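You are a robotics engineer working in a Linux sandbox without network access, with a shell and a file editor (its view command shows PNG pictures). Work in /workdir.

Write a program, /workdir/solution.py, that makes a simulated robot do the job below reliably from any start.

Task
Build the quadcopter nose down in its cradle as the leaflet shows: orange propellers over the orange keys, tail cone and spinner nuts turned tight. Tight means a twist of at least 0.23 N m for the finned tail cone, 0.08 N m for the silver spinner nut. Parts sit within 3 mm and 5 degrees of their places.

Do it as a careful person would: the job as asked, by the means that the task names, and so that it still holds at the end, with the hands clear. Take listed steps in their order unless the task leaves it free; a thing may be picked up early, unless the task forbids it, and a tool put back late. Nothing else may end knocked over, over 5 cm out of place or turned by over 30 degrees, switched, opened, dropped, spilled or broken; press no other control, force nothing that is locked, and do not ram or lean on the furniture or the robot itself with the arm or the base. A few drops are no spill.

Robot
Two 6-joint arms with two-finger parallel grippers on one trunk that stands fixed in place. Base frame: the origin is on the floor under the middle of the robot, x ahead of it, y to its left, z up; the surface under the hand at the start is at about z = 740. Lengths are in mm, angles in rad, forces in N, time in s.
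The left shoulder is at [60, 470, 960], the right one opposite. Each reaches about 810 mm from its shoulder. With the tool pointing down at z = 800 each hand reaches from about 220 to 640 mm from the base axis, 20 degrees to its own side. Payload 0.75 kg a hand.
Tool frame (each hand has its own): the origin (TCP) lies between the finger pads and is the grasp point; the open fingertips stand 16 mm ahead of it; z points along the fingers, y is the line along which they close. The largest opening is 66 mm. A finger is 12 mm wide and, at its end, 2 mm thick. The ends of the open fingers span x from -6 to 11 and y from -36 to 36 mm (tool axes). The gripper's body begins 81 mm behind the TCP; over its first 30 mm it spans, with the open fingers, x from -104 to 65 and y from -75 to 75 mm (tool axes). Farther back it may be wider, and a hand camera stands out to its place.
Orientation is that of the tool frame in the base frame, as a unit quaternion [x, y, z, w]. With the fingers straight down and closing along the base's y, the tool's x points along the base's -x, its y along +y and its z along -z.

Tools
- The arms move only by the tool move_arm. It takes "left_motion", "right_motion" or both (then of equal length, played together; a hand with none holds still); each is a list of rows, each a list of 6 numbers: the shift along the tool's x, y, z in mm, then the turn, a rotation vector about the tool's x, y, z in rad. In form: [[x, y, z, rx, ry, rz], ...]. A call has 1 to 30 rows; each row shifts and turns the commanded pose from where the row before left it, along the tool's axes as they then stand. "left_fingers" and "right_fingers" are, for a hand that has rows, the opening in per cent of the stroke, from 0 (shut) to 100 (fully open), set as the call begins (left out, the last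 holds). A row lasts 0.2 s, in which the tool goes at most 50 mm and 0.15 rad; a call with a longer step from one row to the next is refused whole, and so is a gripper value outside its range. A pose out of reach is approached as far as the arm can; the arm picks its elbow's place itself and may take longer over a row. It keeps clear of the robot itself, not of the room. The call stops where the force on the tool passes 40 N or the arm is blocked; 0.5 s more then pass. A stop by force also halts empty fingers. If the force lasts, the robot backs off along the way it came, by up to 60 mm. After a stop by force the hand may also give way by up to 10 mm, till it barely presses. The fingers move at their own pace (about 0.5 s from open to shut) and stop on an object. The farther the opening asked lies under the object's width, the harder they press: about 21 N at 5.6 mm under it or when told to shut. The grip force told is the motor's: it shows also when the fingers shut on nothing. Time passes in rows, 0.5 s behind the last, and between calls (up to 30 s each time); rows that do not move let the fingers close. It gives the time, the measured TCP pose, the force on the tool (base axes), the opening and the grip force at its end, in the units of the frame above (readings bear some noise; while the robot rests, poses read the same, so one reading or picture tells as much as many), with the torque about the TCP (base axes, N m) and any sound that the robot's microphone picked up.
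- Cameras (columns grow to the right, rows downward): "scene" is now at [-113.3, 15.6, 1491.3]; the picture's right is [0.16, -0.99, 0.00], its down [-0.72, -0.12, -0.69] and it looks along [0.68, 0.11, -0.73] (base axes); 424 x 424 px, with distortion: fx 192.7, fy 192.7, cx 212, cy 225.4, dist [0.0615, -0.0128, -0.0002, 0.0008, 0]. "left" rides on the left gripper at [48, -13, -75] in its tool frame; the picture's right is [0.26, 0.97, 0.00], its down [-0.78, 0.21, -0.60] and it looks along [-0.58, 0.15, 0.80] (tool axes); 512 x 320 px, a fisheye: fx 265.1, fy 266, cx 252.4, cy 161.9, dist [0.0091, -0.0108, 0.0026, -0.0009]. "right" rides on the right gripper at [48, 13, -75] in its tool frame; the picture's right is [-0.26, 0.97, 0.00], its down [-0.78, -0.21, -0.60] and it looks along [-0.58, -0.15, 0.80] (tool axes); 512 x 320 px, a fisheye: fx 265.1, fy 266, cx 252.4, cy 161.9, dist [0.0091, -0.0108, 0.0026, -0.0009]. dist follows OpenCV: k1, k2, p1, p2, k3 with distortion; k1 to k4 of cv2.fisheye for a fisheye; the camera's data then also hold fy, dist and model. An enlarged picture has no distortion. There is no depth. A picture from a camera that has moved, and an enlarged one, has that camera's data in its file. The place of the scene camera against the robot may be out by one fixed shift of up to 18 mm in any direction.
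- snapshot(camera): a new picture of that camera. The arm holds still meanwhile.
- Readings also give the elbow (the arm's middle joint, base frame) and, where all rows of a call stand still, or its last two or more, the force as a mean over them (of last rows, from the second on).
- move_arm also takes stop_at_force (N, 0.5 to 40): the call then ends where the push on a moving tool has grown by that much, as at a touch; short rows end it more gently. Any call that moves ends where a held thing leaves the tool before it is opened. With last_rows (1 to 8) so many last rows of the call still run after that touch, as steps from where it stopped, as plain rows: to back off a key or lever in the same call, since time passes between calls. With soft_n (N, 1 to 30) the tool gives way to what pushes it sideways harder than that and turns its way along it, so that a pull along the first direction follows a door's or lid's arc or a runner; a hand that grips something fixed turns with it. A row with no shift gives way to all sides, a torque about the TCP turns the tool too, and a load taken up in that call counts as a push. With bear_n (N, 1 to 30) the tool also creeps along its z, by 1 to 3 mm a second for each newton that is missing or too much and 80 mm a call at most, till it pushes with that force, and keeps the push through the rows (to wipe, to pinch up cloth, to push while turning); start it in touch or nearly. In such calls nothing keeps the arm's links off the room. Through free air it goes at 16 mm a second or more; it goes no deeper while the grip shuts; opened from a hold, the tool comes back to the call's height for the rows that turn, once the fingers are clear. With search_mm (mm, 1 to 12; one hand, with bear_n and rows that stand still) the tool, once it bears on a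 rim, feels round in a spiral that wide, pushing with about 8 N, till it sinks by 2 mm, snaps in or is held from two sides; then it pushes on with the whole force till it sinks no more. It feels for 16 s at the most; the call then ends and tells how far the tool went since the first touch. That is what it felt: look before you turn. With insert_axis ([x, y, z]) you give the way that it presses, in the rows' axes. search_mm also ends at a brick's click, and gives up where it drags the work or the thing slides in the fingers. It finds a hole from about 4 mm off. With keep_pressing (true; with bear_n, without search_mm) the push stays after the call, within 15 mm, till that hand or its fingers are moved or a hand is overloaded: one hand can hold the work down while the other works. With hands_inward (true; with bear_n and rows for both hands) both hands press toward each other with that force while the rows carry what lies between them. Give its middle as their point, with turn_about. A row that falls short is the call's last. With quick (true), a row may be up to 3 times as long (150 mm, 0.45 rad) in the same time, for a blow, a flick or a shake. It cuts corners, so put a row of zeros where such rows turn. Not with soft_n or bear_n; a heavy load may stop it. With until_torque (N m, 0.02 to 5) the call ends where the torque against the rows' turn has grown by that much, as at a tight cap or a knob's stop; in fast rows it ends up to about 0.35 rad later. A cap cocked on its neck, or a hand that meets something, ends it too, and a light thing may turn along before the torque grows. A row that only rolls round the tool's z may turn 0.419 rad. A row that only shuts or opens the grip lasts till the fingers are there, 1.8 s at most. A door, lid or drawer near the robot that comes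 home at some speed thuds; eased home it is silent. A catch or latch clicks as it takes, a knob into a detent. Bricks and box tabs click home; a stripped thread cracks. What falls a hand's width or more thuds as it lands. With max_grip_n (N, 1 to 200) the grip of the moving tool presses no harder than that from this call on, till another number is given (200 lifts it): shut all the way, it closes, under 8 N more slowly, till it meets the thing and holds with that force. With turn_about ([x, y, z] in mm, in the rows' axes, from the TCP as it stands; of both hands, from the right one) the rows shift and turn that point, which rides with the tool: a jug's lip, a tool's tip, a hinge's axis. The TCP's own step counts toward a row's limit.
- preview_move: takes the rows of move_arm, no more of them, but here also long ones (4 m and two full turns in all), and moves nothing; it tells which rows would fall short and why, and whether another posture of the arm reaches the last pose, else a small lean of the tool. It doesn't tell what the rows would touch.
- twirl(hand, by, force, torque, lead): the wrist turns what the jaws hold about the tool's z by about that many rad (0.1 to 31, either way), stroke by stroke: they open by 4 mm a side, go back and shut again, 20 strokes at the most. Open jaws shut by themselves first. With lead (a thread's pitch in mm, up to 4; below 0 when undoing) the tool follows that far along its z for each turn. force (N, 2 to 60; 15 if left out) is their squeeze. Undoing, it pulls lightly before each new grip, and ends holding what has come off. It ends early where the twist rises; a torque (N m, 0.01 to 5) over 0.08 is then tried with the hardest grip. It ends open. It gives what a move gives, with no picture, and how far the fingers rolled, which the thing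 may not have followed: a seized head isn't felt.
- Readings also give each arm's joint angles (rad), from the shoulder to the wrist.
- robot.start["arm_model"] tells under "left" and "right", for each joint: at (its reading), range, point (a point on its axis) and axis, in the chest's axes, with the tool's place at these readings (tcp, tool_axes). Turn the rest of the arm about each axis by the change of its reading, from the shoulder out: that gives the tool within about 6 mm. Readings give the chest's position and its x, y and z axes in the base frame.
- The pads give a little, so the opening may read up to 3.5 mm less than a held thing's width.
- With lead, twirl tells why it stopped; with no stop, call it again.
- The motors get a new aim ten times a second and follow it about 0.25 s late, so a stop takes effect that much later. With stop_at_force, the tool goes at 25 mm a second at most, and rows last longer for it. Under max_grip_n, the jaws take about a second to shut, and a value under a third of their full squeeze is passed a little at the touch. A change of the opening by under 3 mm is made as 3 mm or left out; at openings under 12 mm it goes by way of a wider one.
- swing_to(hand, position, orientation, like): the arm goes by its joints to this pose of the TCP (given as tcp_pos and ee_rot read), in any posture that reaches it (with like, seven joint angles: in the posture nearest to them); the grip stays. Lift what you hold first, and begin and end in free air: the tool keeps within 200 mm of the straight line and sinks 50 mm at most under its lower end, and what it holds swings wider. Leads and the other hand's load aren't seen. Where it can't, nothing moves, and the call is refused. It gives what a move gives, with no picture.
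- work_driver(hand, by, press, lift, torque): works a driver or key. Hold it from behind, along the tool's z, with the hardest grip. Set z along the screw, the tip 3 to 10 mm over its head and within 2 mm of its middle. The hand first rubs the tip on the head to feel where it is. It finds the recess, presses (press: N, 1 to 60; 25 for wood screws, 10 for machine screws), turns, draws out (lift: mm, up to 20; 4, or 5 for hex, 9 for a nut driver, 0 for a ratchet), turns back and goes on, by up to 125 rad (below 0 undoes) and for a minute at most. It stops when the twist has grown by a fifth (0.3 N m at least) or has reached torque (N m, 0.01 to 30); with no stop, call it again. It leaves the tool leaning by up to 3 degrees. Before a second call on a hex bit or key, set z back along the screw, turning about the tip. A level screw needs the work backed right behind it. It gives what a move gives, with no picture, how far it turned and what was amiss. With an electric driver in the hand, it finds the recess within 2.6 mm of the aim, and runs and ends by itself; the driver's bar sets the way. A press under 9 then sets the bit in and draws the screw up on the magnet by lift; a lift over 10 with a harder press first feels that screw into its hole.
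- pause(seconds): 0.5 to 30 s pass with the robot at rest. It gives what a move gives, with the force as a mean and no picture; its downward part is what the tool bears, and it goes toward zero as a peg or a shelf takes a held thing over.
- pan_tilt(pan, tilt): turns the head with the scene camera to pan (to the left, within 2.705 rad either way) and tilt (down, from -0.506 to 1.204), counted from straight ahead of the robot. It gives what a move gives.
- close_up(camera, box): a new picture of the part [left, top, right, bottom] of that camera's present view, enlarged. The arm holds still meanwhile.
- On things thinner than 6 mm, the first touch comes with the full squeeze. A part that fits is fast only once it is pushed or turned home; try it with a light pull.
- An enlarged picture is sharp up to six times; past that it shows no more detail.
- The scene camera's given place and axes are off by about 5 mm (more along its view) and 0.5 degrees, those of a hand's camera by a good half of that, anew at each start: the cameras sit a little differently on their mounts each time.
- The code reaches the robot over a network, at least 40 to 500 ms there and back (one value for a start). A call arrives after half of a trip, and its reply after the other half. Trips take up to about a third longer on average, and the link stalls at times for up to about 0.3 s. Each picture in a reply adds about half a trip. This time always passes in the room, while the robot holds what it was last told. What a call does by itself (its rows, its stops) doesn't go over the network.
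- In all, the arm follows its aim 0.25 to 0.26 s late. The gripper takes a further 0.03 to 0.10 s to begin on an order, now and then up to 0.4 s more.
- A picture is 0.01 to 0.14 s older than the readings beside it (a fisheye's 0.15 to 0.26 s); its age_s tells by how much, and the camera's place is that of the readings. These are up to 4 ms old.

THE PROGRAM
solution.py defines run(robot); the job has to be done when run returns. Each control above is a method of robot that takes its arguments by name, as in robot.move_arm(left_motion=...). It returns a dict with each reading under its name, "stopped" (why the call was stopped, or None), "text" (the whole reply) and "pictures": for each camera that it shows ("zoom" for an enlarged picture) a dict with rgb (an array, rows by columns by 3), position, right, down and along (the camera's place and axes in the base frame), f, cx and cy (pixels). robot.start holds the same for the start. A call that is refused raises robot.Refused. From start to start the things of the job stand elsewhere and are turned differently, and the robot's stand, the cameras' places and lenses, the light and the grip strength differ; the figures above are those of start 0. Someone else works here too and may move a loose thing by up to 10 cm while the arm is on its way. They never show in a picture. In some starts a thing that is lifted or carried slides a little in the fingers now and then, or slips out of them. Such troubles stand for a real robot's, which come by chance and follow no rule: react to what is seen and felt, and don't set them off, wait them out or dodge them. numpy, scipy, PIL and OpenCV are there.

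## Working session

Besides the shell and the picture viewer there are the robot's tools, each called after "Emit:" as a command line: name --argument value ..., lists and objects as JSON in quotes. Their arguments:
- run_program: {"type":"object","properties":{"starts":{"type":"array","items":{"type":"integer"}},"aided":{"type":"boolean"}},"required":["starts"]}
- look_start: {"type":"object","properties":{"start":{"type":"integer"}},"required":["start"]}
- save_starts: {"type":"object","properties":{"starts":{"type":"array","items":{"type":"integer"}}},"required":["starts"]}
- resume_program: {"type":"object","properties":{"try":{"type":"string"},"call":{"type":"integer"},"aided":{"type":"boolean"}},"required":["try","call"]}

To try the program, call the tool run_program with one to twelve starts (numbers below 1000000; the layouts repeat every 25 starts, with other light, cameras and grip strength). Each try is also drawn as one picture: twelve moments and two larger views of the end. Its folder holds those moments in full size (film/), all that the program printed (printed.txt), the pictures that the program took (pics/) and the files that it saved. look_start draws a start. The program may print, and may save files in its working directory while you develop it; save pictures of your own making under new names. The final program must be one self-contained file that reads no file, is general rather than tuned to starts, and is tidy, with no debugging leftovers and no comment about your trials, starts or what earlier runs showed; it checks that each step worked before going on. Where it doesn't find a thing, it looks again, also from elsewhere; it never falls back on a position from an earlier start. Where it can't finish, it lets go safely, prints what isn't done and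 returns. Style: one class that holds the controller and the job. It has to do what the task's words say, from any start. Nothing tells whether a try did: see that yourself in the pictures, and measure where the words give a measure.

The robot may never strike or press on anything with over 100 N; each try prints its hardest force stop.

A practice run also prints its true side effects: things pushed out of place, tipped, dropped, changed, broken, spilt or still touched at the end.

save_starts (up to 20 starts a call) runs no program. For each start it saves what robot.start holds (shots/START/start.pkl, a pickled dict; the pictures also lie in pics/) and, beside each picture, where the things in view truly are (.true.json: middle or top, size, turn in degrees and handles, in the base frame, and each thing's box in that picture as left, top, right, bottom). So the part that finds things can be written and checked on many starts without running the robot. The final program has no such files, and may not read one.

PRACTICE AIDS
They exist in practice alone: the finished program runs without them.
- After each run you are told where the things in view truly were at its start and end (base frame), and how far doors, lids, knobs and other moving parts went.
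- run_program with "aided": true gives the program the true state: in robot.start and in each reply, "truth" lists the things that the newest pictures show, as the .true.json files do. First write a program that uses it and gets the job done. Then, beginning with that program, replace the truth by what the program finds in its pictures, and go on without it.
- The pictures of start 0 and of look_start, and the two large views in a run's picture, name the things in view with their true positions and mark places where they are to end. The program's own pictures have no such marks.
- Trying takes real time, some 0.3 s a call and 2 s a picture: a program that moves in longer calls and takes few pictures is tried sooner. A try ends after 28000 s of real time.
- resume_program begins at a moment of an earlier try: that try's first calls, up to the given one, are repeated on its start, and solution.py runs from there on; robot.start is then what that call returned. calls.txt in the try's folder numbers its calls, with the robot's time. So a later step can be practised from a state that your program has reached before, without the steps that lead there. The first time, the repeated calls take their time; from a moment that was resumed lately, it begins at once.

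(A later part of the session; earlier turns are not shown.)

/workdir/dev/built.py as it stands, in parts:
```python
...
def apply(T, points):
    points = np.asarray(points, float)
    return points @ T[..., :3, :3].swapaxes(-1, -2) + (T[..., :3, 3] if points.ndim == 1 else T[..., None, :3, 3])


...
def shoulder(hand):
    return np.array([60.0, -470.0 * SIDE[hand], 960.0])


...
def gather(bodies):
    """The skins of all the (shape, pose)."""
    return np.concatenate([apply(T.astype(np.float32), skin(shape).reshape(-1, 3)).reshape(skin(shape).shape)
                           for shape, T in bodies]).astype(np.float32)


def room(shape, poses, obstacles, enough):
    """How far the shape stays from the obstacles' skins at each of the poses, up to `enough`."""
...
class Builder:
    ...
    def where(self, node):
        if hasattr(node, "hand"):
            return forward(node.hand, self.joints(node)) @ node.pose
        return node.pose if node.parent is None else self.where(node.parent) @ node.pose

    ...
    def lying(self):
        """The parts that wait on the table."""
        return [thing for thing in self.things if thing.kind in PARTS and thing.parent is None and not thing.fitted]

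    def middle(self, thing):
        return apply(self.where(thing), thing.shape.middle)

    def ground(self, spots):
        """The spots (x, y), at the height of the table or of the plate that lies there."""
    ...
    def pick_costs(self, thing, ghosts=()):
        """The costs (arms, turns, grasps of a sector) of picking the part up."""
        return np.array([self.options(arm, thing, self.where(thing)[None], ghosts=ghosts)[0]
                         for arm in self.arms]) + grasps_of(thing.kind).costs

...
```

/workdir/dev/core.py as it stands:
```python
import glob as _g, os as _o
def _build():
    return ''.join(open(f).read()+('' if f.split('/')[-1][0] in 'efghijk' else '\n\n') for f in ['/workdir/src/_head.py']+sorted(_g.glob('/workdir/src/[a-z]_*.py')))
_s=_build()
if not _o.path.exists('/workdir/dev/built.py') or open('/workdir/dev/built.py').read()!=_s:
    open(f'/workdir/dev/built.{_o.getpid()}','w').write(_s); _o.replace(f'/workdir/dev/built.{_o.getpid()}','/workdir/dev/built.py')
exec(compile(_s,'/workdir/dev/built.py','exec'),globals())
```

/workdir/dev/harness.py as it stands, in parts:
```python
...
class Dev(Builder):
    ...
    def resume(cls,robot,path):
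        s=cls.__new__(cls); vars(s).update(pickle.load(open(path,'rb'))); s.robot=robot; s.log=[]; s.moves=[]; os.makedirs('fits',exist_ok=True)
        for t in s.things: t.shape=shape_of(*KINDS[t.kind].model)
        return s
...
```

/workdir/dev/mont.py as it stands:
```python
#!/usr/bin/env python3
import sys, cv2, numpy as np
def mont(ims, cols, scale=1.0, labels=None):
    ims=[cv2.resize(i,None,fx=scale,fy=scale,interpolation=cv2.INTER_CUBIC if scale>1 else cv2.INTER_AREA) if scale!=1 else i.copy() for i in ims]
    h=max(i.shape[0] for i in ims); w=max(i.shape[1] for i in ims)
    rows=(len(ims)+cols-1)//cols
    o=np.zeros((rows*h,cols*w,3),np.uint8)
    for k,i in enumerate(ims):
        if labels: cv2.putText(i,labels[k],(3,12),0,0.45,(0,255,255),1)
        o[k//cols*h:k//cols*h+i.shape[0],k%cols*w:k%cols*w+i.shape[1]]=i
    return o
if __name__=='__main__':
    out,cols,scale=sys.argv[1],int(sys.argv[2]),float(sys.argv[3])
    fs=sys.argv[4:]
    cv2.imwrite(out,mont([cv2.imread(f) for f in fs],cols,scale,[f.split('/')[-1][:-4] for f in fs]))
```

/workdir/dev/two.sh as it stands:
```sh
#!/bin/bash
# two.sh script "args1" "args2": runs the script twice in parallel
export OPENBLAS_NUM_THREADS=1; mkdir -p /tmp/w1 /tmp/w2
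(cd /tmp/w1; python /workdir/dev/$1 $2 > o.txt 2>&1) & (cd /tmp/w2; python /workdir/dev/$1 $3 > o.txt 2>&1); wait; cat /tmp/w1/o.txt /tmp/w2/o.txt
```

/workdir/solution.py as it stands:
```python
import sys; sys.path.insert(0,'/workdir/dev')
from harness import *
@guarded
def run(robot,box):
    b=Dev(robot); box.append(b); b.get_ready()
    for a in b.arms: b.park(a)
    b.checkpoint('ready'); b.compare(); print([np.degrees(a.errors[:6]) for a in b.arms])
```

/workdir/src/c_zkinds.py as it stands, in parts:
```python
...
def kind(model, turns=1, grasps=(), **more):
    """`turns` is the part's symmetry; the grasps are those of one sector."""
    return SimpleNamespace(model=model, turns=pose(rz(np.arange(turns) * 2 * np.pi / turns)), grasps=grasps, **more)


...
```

```bash
cd /workdir; cat > dev/t27.py <<'E'
from harness import *
for n in map(int,sys.argv[1:]):
    b=Dev.resume(None,f'/workdir/dev/worlds/{n}.pkl')
    for t in b.lying():
        c=b.pick_costs(t)
        if c.min()>2.4:
            T=b.where(t); low=apply(T,t.shape.corners)[:,2].min()-b.ground(b.middle(t)[None])[0,2]
            allt=b.things; b.things=[t]; alone=b.pick_costs(t).min(); b.things=allt
            near=[(o.kind[:4],round(float(room(t.shape,T[None],gather([(o.shape,b.where(o))]),60)[0]))) for o in b.things if o is not t]
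            print(n,t.kind,b.middle(t).round(),'tilt',round(np.degrees(np.arccos(T[2,2]))),'low',round(low,1),f'cost {c.min():.1f} alone {alone:.1f}','d',round(min(np.linalg.norm(b.middle(t)[:2]-shoulder(h)[:2]) for h in HANDS)),[x for x in near if x[1]<60])
E
dev/two.sh t27.py "0 1 2 3 4 5 6 7 8 9 10" "11 13 14 16 17 19 20 21 22 23"
```

```text
1 orange propeller [ 494. -346.  744.] tilt 2 low -5.0 cost inf alone 1.2 d 451 [('tray', -2), ('fuse', 33), ('oran', 43), ('whit', 43)]
1 nut [ 338. -305.  747.] tilt 91 low -6.8 cost inf alone 0.4 d 323 [('tray', -4), ('nut', 48)]
1 nut [ 750. -371.  749.] tilt 2 low -0.6 cost inf alone 2.2 d 697 [('leaf', 56)]
2 pack [584. -48. 768.] tilt 1 low -2.8 cost inf alone 0.5 d 673 [('tray', 46), ('nut', 54)]
2 wing [537. 410. 749.] tilt 79 low -15.3 cost inf alone inf d 481 [('rack', -4)]
2 nut [ 318. -310.  749.] tilt 1 low -6.2 cost inf alone 0.6 d 304 [('tray', -4), ('whit', 51)]
3 nut [ 532. -381.  749.] tilt 3 low -6.6 cost inf alone 0.6 d 480 [('tray', -3), ('whit', 23)]
3 nut [ 348. -173.  748.] tilt 91 low -6.3 cost inf alone 0.3 d 413 [('tray', -4), ('nut', 36)]
4 wing [589. 240. 753.] tilt 91 low -7.8 cost inf alone inf d 577 [('rack', -1)]
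5 wing [267. 237. 756.] tilt 79 low -5.7 cost 2.6 alone 2.1 d 311 [('rack', 0)]
5 wing [460. 317. 756.] tilt 85 low -5.2 cost inf alone 2.1 d 428 [('rack', 0)]
6 wing [493. 535. 750.] tilt 85 low -4.1 cost 2.5 alone 2.5 d 438 [('rack', 46)]
6 wing [498. 338. 759.] tilt 86 low -4.3 cost inf alone 2.5 d 457 [('crad', 51), ('rack', -4), ('wing', 26)]
6 wing [372. 360. 757.] tilt 87 low -0.9 cost 2.7 alone 2.1 d 330 [('rack', 0), ('wing', 26)]
6 nut [ 461. -263.  748.] tilt 2 low -1.3 cost inf alone 0.9 d 451 [('tray', -1), ('cont', 34), ('whit', 48)]
7 wing [438. 255. 749.] tilt 83 low -11.5 cost inf alone 3.0 d 435 [('rack', -4), ('wing', 28)]
7 nut [ 280. -380.  748.] tilt 95 low -6.0 cost inf alone 0.4 d 238 [('tray', -4), ('nut', 56)]
7 nut [ 263. -310.  748.] tilt 11 low -8.4 cost inf alone 1.1 d 259 [('tray', -4), ('nut', 56)]
8 pack [626.  65. 770.] tilt 0 low -0.6 cost inf alone 0.8 d 696 []
8 nut [ 327. -166.  748.] tilt 1 low -7.3 cost inf alone 0.9 d 405 [('tray', -3), ('whit', 23)]
9 wing [642. 378. 751.] tilt 86 low -0.8 cost inf alone inf d 589 [('leaf', 34), ('rack', 32), ('wing', 14)]
9 wing [369. 360. 750.] tilt 88 low -4.1 cost inf alone inf d 328 [('rack', -1), ('wing', 4)]
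9 nut [466. 110. 748.] tilt 90 low -7.5 cost inf alone 0.3 d 542 [('crad', 0)]
10 wing [396. 578. 755.] tilt 84 low -5.2 cost 3.1 alone 2.2 d 353 [('rack', -1)]
10 orange propeller [388.  26. 744.] tilt 3 low -5.3 cost inf alone 1.1 d 552 [('tray', -2), ('pack', 54), ('oran', 36), ('whit', 40), ('whit', 44)]
10 orange propeller [439.  25. 744.] tilt 3 low -5.1 cost inf alone 1.4 d 584 [('tray', -2), ('fuse', 34), ('oran', 36), ('whit', 45), ('nut', 32)]
10 nut [482. -38. 748.] tilt 1 low -7.2 cost inf alone 1.2 d 604 [('tray', -2), ('fuse', 32), ('oran', 34), ('whit', 51)]
11 orange propeller [ 527. -104.  755.] tilt 1 low 6.0 cost 2.4 alone 0.5 d 593 [('tray', 7), ('fuse', 42), ('oran', 34), ('whit', 41)]
11 nut [588.  31. 748.] tilt 2 low -0.8 cost inf alone 2.1 d 686 [('crad', 19)]
13 cone [637. -27. 776.] tilt 0 low 1.4 cost 3.5 alone 2.5 d 728 [('crad', 2)]
14 wing [431. 271. 762.] tilt 91 low 0.3 cost 3.1 alone 2.1 d 421 [('rack', 0), ('wing', 46)]
14 wing [576.  74. 752.] tilt 85 low -0.3 cost inf alone inf d 651 [('crad', 7), ('nut', 53)]
14 nut [605. -33. 749.] tilt 1 low -0.2 cost inf alone 2.2 d 699 [('crad', 48), ('wing', 52)]
16 wing [495. 215. 754.] tilt 82 low 1.1 cost 2.8 alone 2.2 d 504 [('crad', 55), ('rack', 1), ('wing', 54)]
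17 wing [295. 292. 763.] tilt 92 low 1.7 cost 2.6 alone 2.1 d 295 [('rack', 1)]
21 wing [458. 404. 757.] tilt 86 low -2.1 cost inf alone 2.0 d 404 [('rack', 1)]
22 wing [382. 402. 762.] tilt 86 low -0.7 cost 3.4 alone 2.1 d 329 [('rack', 0), ('wing', 11)]
22 nut [547. -11. 748.] tilt 1 low -1.5 cost inf alone 1.9 d 669 [('crad', 32)]
23 pack [612. -20. 769.] tilt 180 low -1.8 cost inf alone 0.6 d 712 [('crad', 55)]
```

```bash
cd /workdir; python - <<'E'
import glob,re,cv2,numpy as np,sys
sys.path.insert(0,'dev')
from mont import mont
ims=[]
for d in sorted(glob.glob('runs/03[78]_start*')):
    try: L=open(d+'/log.txt').read()
    except: continue
    m=re.findall(r'fit (\d+) \w+ pack',L)
    for k in m[:1]:
        im=cv2.imread(f'{d}/fits/{k}.jpg'); cv2.putText(im,d[-7:],(3,60),0,.8,(255,255,0),2); ims.append(cv2.resize(im,(320,320)))
cv2.imwrite('v/a.png',mont(ims,5,1))
E
```

```text
(no output)
```

View /workdir/v/a.png

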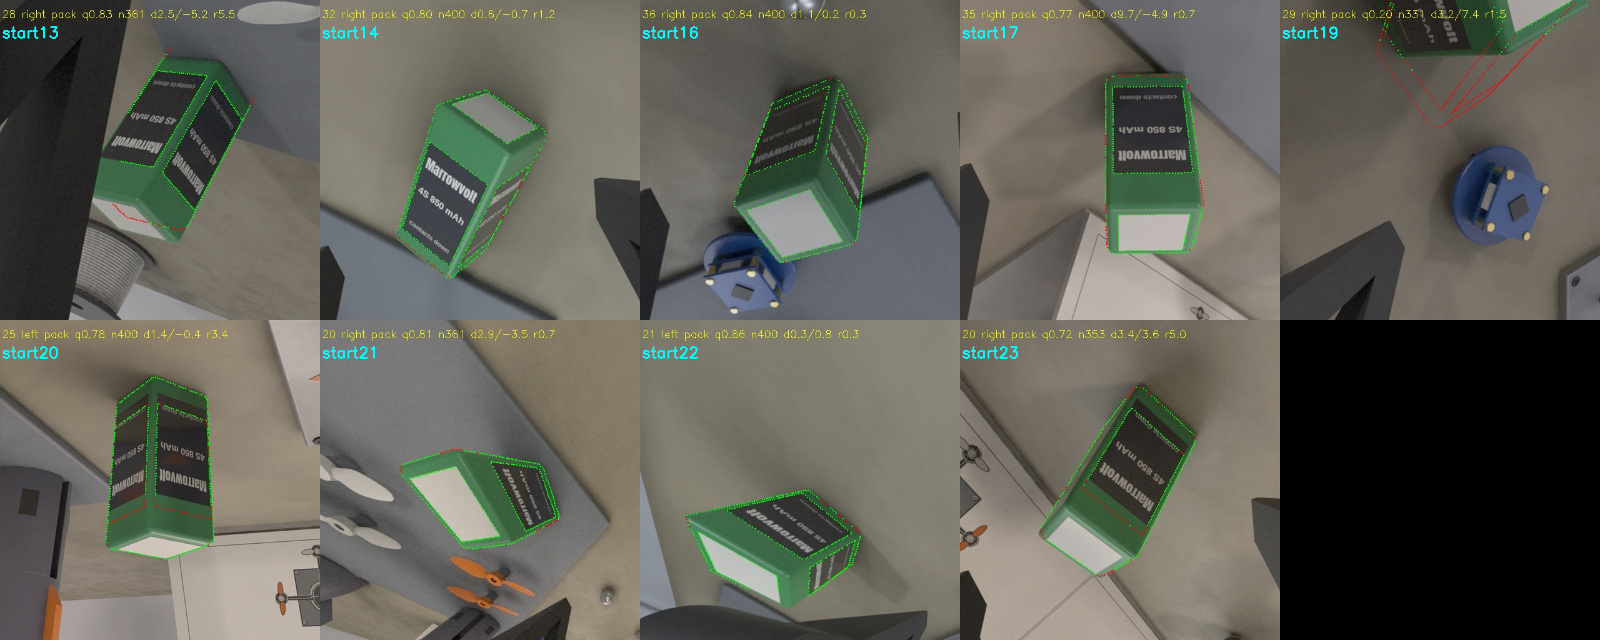

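```bash
cd /workdir; ls runs/029_start0 | tr '\n' ' '; cat runs/029_start0/solution.py 2>/dev/null; tail -25 runs/029_start0/printed.txt | cut -c1-220; sed -n 541,556p runs/029_start0/calls.txt | cut -c1-200
```

```text
calls.txt ck_nut_low.pkl film film.png fits log.pkl moves.pkl pics printed.txt solution.py import sys; sys.path.insert(0,'/workdir/dev')
from harness import *
@guarded
def run(robot,box):
    b=Dev.resume(robot,'/workdir/runs/025_start0/ck_nut_started.pkl'); box.append(b); L,R=b.arms; b.verbose=0; b.keep=0
    n=[t for t in b.things if t.kind=='nut' and t.parent is not None][0]; part=KINDS['nut']; seat=b.seat; wing=seat.base
    def truth():
        r=robot.close_up(camera='right',box=[100,0,420,320]); b.calls+=1
        return [(t['centre'],t['yaw']) for t in r['truth'] if t['centre'][2]>935]
    b.back_off(L); b.shaken(wing); b.glance(wing,n); h=5.7
    arc=b.best_arc(n,b.seat_pose(seat,2),[t for t in b.things if 'prop' in t.kind]); G=arc.grasp; arm=arc.arm
    print(arm.hand,G[:3,2],np.degrees([arc.start,arc.end]),np.degrees(arc.gate))
    at=lambda a,h:b.seat_pose(seat,h)@pose(rz(a))@G
    b.reach(L,at(arc.gate,h)@shift(0,0,-28),24); b.slide(L,at(arc.gate,h)); b.swing(arc,b.seat_pose(seat,h),arc.gate,arc.start)
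    err=lambda a,h:(gap(at(a,h),b.where(L))*[1,1,1,57,57,57])[:3]
    k=0
    while h>0.9:
        e0=err(arc.start,h); c=b.calls; b.settle(L,at(arc.start,h),(PAD_X,0,13),1.6,3); c=b.calls-c
        try: r=b.swing(arc,b.seat_pose(seat,h-1),arc.start,arc.end,3,opening=0,free=False,until_torque=0.1)
        except Setback as x: print(x)
        e=err(arc.end,h); o=L.opening; tq=b.last['left_wrist_torque']; D=inv(b.seat_pose(seat))@b.where(L)@inv(G); a=arc.start-(arc.start-np.arctan2(D[1,0],D[0,0])+.3)%(2*np.pi)+.3
        h-=.8*(arc.start-a)/6.283
        b.swing(arc,b.seat_pose(seat,h),a,arc.start,2,opening=24); k+=1
        if k%4==0 or h<=.9:
            b.reset(n,wing,seat.pose@shift(0,0,h),spread((.3,.3,1),(2,2,.1))); b.shaken(wing); b.look(L.camera,wing,n); print(round(h,2)); b.tell('own',n,seat,L); b.glance(n,wing);  b.tell('seen',n,seat,L)
        b.say(e0,c,round(np.degrees(arc.start-a)),e,o,tq,truth())
        if k>30: break
    b.arc=arc; b.h=h; b.checkpoint('nut_low')
4.37
[670s cpu2 c570] own nut [0.13 0.04 4.25] rot [-0.43 -0.3  -0.  ] [-3.3, 5.7, -2.3] 24.1
[670s cpu2 c574] seen nut [0.19 0.05 4.28] rot [-0.56 -0.33 -0.  ] [-3.3, 5.7, -2.3] 24.1
[670s cpu2 c575] [ 1.85  0.73 -0.7 ] 1 150 [ 0.27 -1.13  1.  ] 14.3 [-0.04, -0.04, 0.06] [([437.0, 43.0, 943.0], -135.0), ([437.0, 43.0, 959.0], 167.0)]
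[687s cpu2 c581] [ 1.32  0.6  -1.19] 3 150 [ 3.43  0.54 -0.09] 15.0 [-0.01, -0.07, 0.03] [([438.0, 43.0, 944.0], -140.0), ([437.0, 43.0, 959.0], 21.0)]
[700s cpu2 c584] [-0.8   0.   -1.13] 0 150 [ 0.29 -0.5  -0.56] 15.0 [0.0, -0.1, 0.09] [([437.0, 43.0, 943.0], -140.0), ([437.0, 42.0, 958.0], -128.0)]
[712s cpu2 c587] [ 0.38 -0.2  -0.89] 0 150 [-0.41 -0.98 -0.9 ] 13.9 [-0.03, -0.1, 0.08] [([437.0, 42.0, 943.0], -140.0), ([437.0, 42.0, 958.0], 82.0)]
3.04
[725s cpu3 c591] own nut [0.19 0.1  2.99] rot [-0.5  -0.21 -0.  ] [-3.6, 6.8, -2.0] 24.5
[725s cpu3 c595] seen nut [0.29 0.1  2.93] rot [-0.54 -0.29 -0.01] [-3.6, 6.8, -2.0] 24.5
[725s cpu3 c596] [-0.86  0.99 -0.17] 0 150 [-1.    0.07  0.21] 14.6 [0.01, -0.05, 0.11] [([437.0, 43.0, 943.0], -140.0), ([437.0, 42.0, 958.0], -63.0)]
[741s cpu3 c599] [0.31 0.94 0.72] 0 150 [0.71 0.07 0.75] 15.0 [0.01, -0.04, 0.07] [([438.0, 42.0, 943.0], -139.0), ([438.0, 42.0, 957.0], 148.0)]
[753s cpu3 c602] [ 0.4  -0.91  0.5 ] 0 150 [1.8  1.06 0.23] 14.3 [-0.02, -0.07, 0.07] [([439.0, 43.0, 943.0], -138.0), ([438.0, 42.0, 957.0], -5.0)]
[766s cpu3 c605] [-0.57 -0.87 -0.77] 0 150 [ 1.59  1.91 -1.32] 13.9 [-0.04, -0.05, 0.04] [([439.0, 42.0, 943.0], -138.0), ([439.0, 42.0, 956.0], -147.0)]
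1.71
[779s cpu3 c609] own nut [0.34 0.4  2.74] rot [-0.71 -0.18  0.  ] [1.6, -2.1, 0.8] 23.8
[779s cpu4 c613] seen nut [0.38 0.38 2.33] rot [-0.68 -0.25  0.  ] [1.6, -2.1, 0.8] 23.8
[779s cpu4 c614] [-0.24 -0.71  0.68] 0 150 [ 1.77  0.06 -0.11] 15.0 [-0.01, -0.11, 0.1] [([439.0, 42.0, 943.0], -138.0), ([439.0, 42.0, 956.0], 68.0)]
[795s cpu4 c618] [ 2.06 -0.04 -0.37] 1 150 [ 0.52  0.48 -0.11] 15.0 [-0.11, -0.04, 0.11] [([440.0, 43.0, 943.0], -138.0), ([440.0, 42.0, 956.0], -80.0)]
[809s cpu4 c621] [-0.16  1.21  0.16] 0 150 [ 1.88  1.07 -0.3 ] 14.3 [0.03, -0.08, 0.07] [([440.0, 43.0, 943.0], -138.0), ([441.0, 42.0, 955.0], 128.0)]
0.71
[822s cpu4 c625] own nut [0.13 0.09 0.92] rot [-0.68 -0.29  0.  ] [-4.3, 5.4, -1.2] 24.1
[822s cpu4 c629] seen nut [0.22 0.12 0.97] rot [-0.71 -0.3   0.01] [-4.3, 5.4, -1.2] 24.1
[822s cpu4 c630] [0.05 0.31 1.06] 0 150 [-1.86 -1.1   1.25] 15.0 [0.0, -0.06, 0.12] [([440.0, 43.0, 943.0], -138.0), ([440.0, 42.0, 956.0], 64.0)]
[822s cpu4 c630] CHECKPOINT nut_low time 822.1
541 592.3 s close_up
542 593.9 s move_arm
543 594.0 s close_up
544 594.3 s close_up
545 594.6 s close_up
546 594.9 s close_up
547 595.2 s close_up
548 595.4 s close_up
549 600.1 s move_arm
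550 606.3 s move_arm
551 607.9 s move_arm
552 611.1 s move_arm
553 611.9 s move_arm
554 612.8 s move_arm
555 613.6 s move_arm
556 621.6 s move_arm
```

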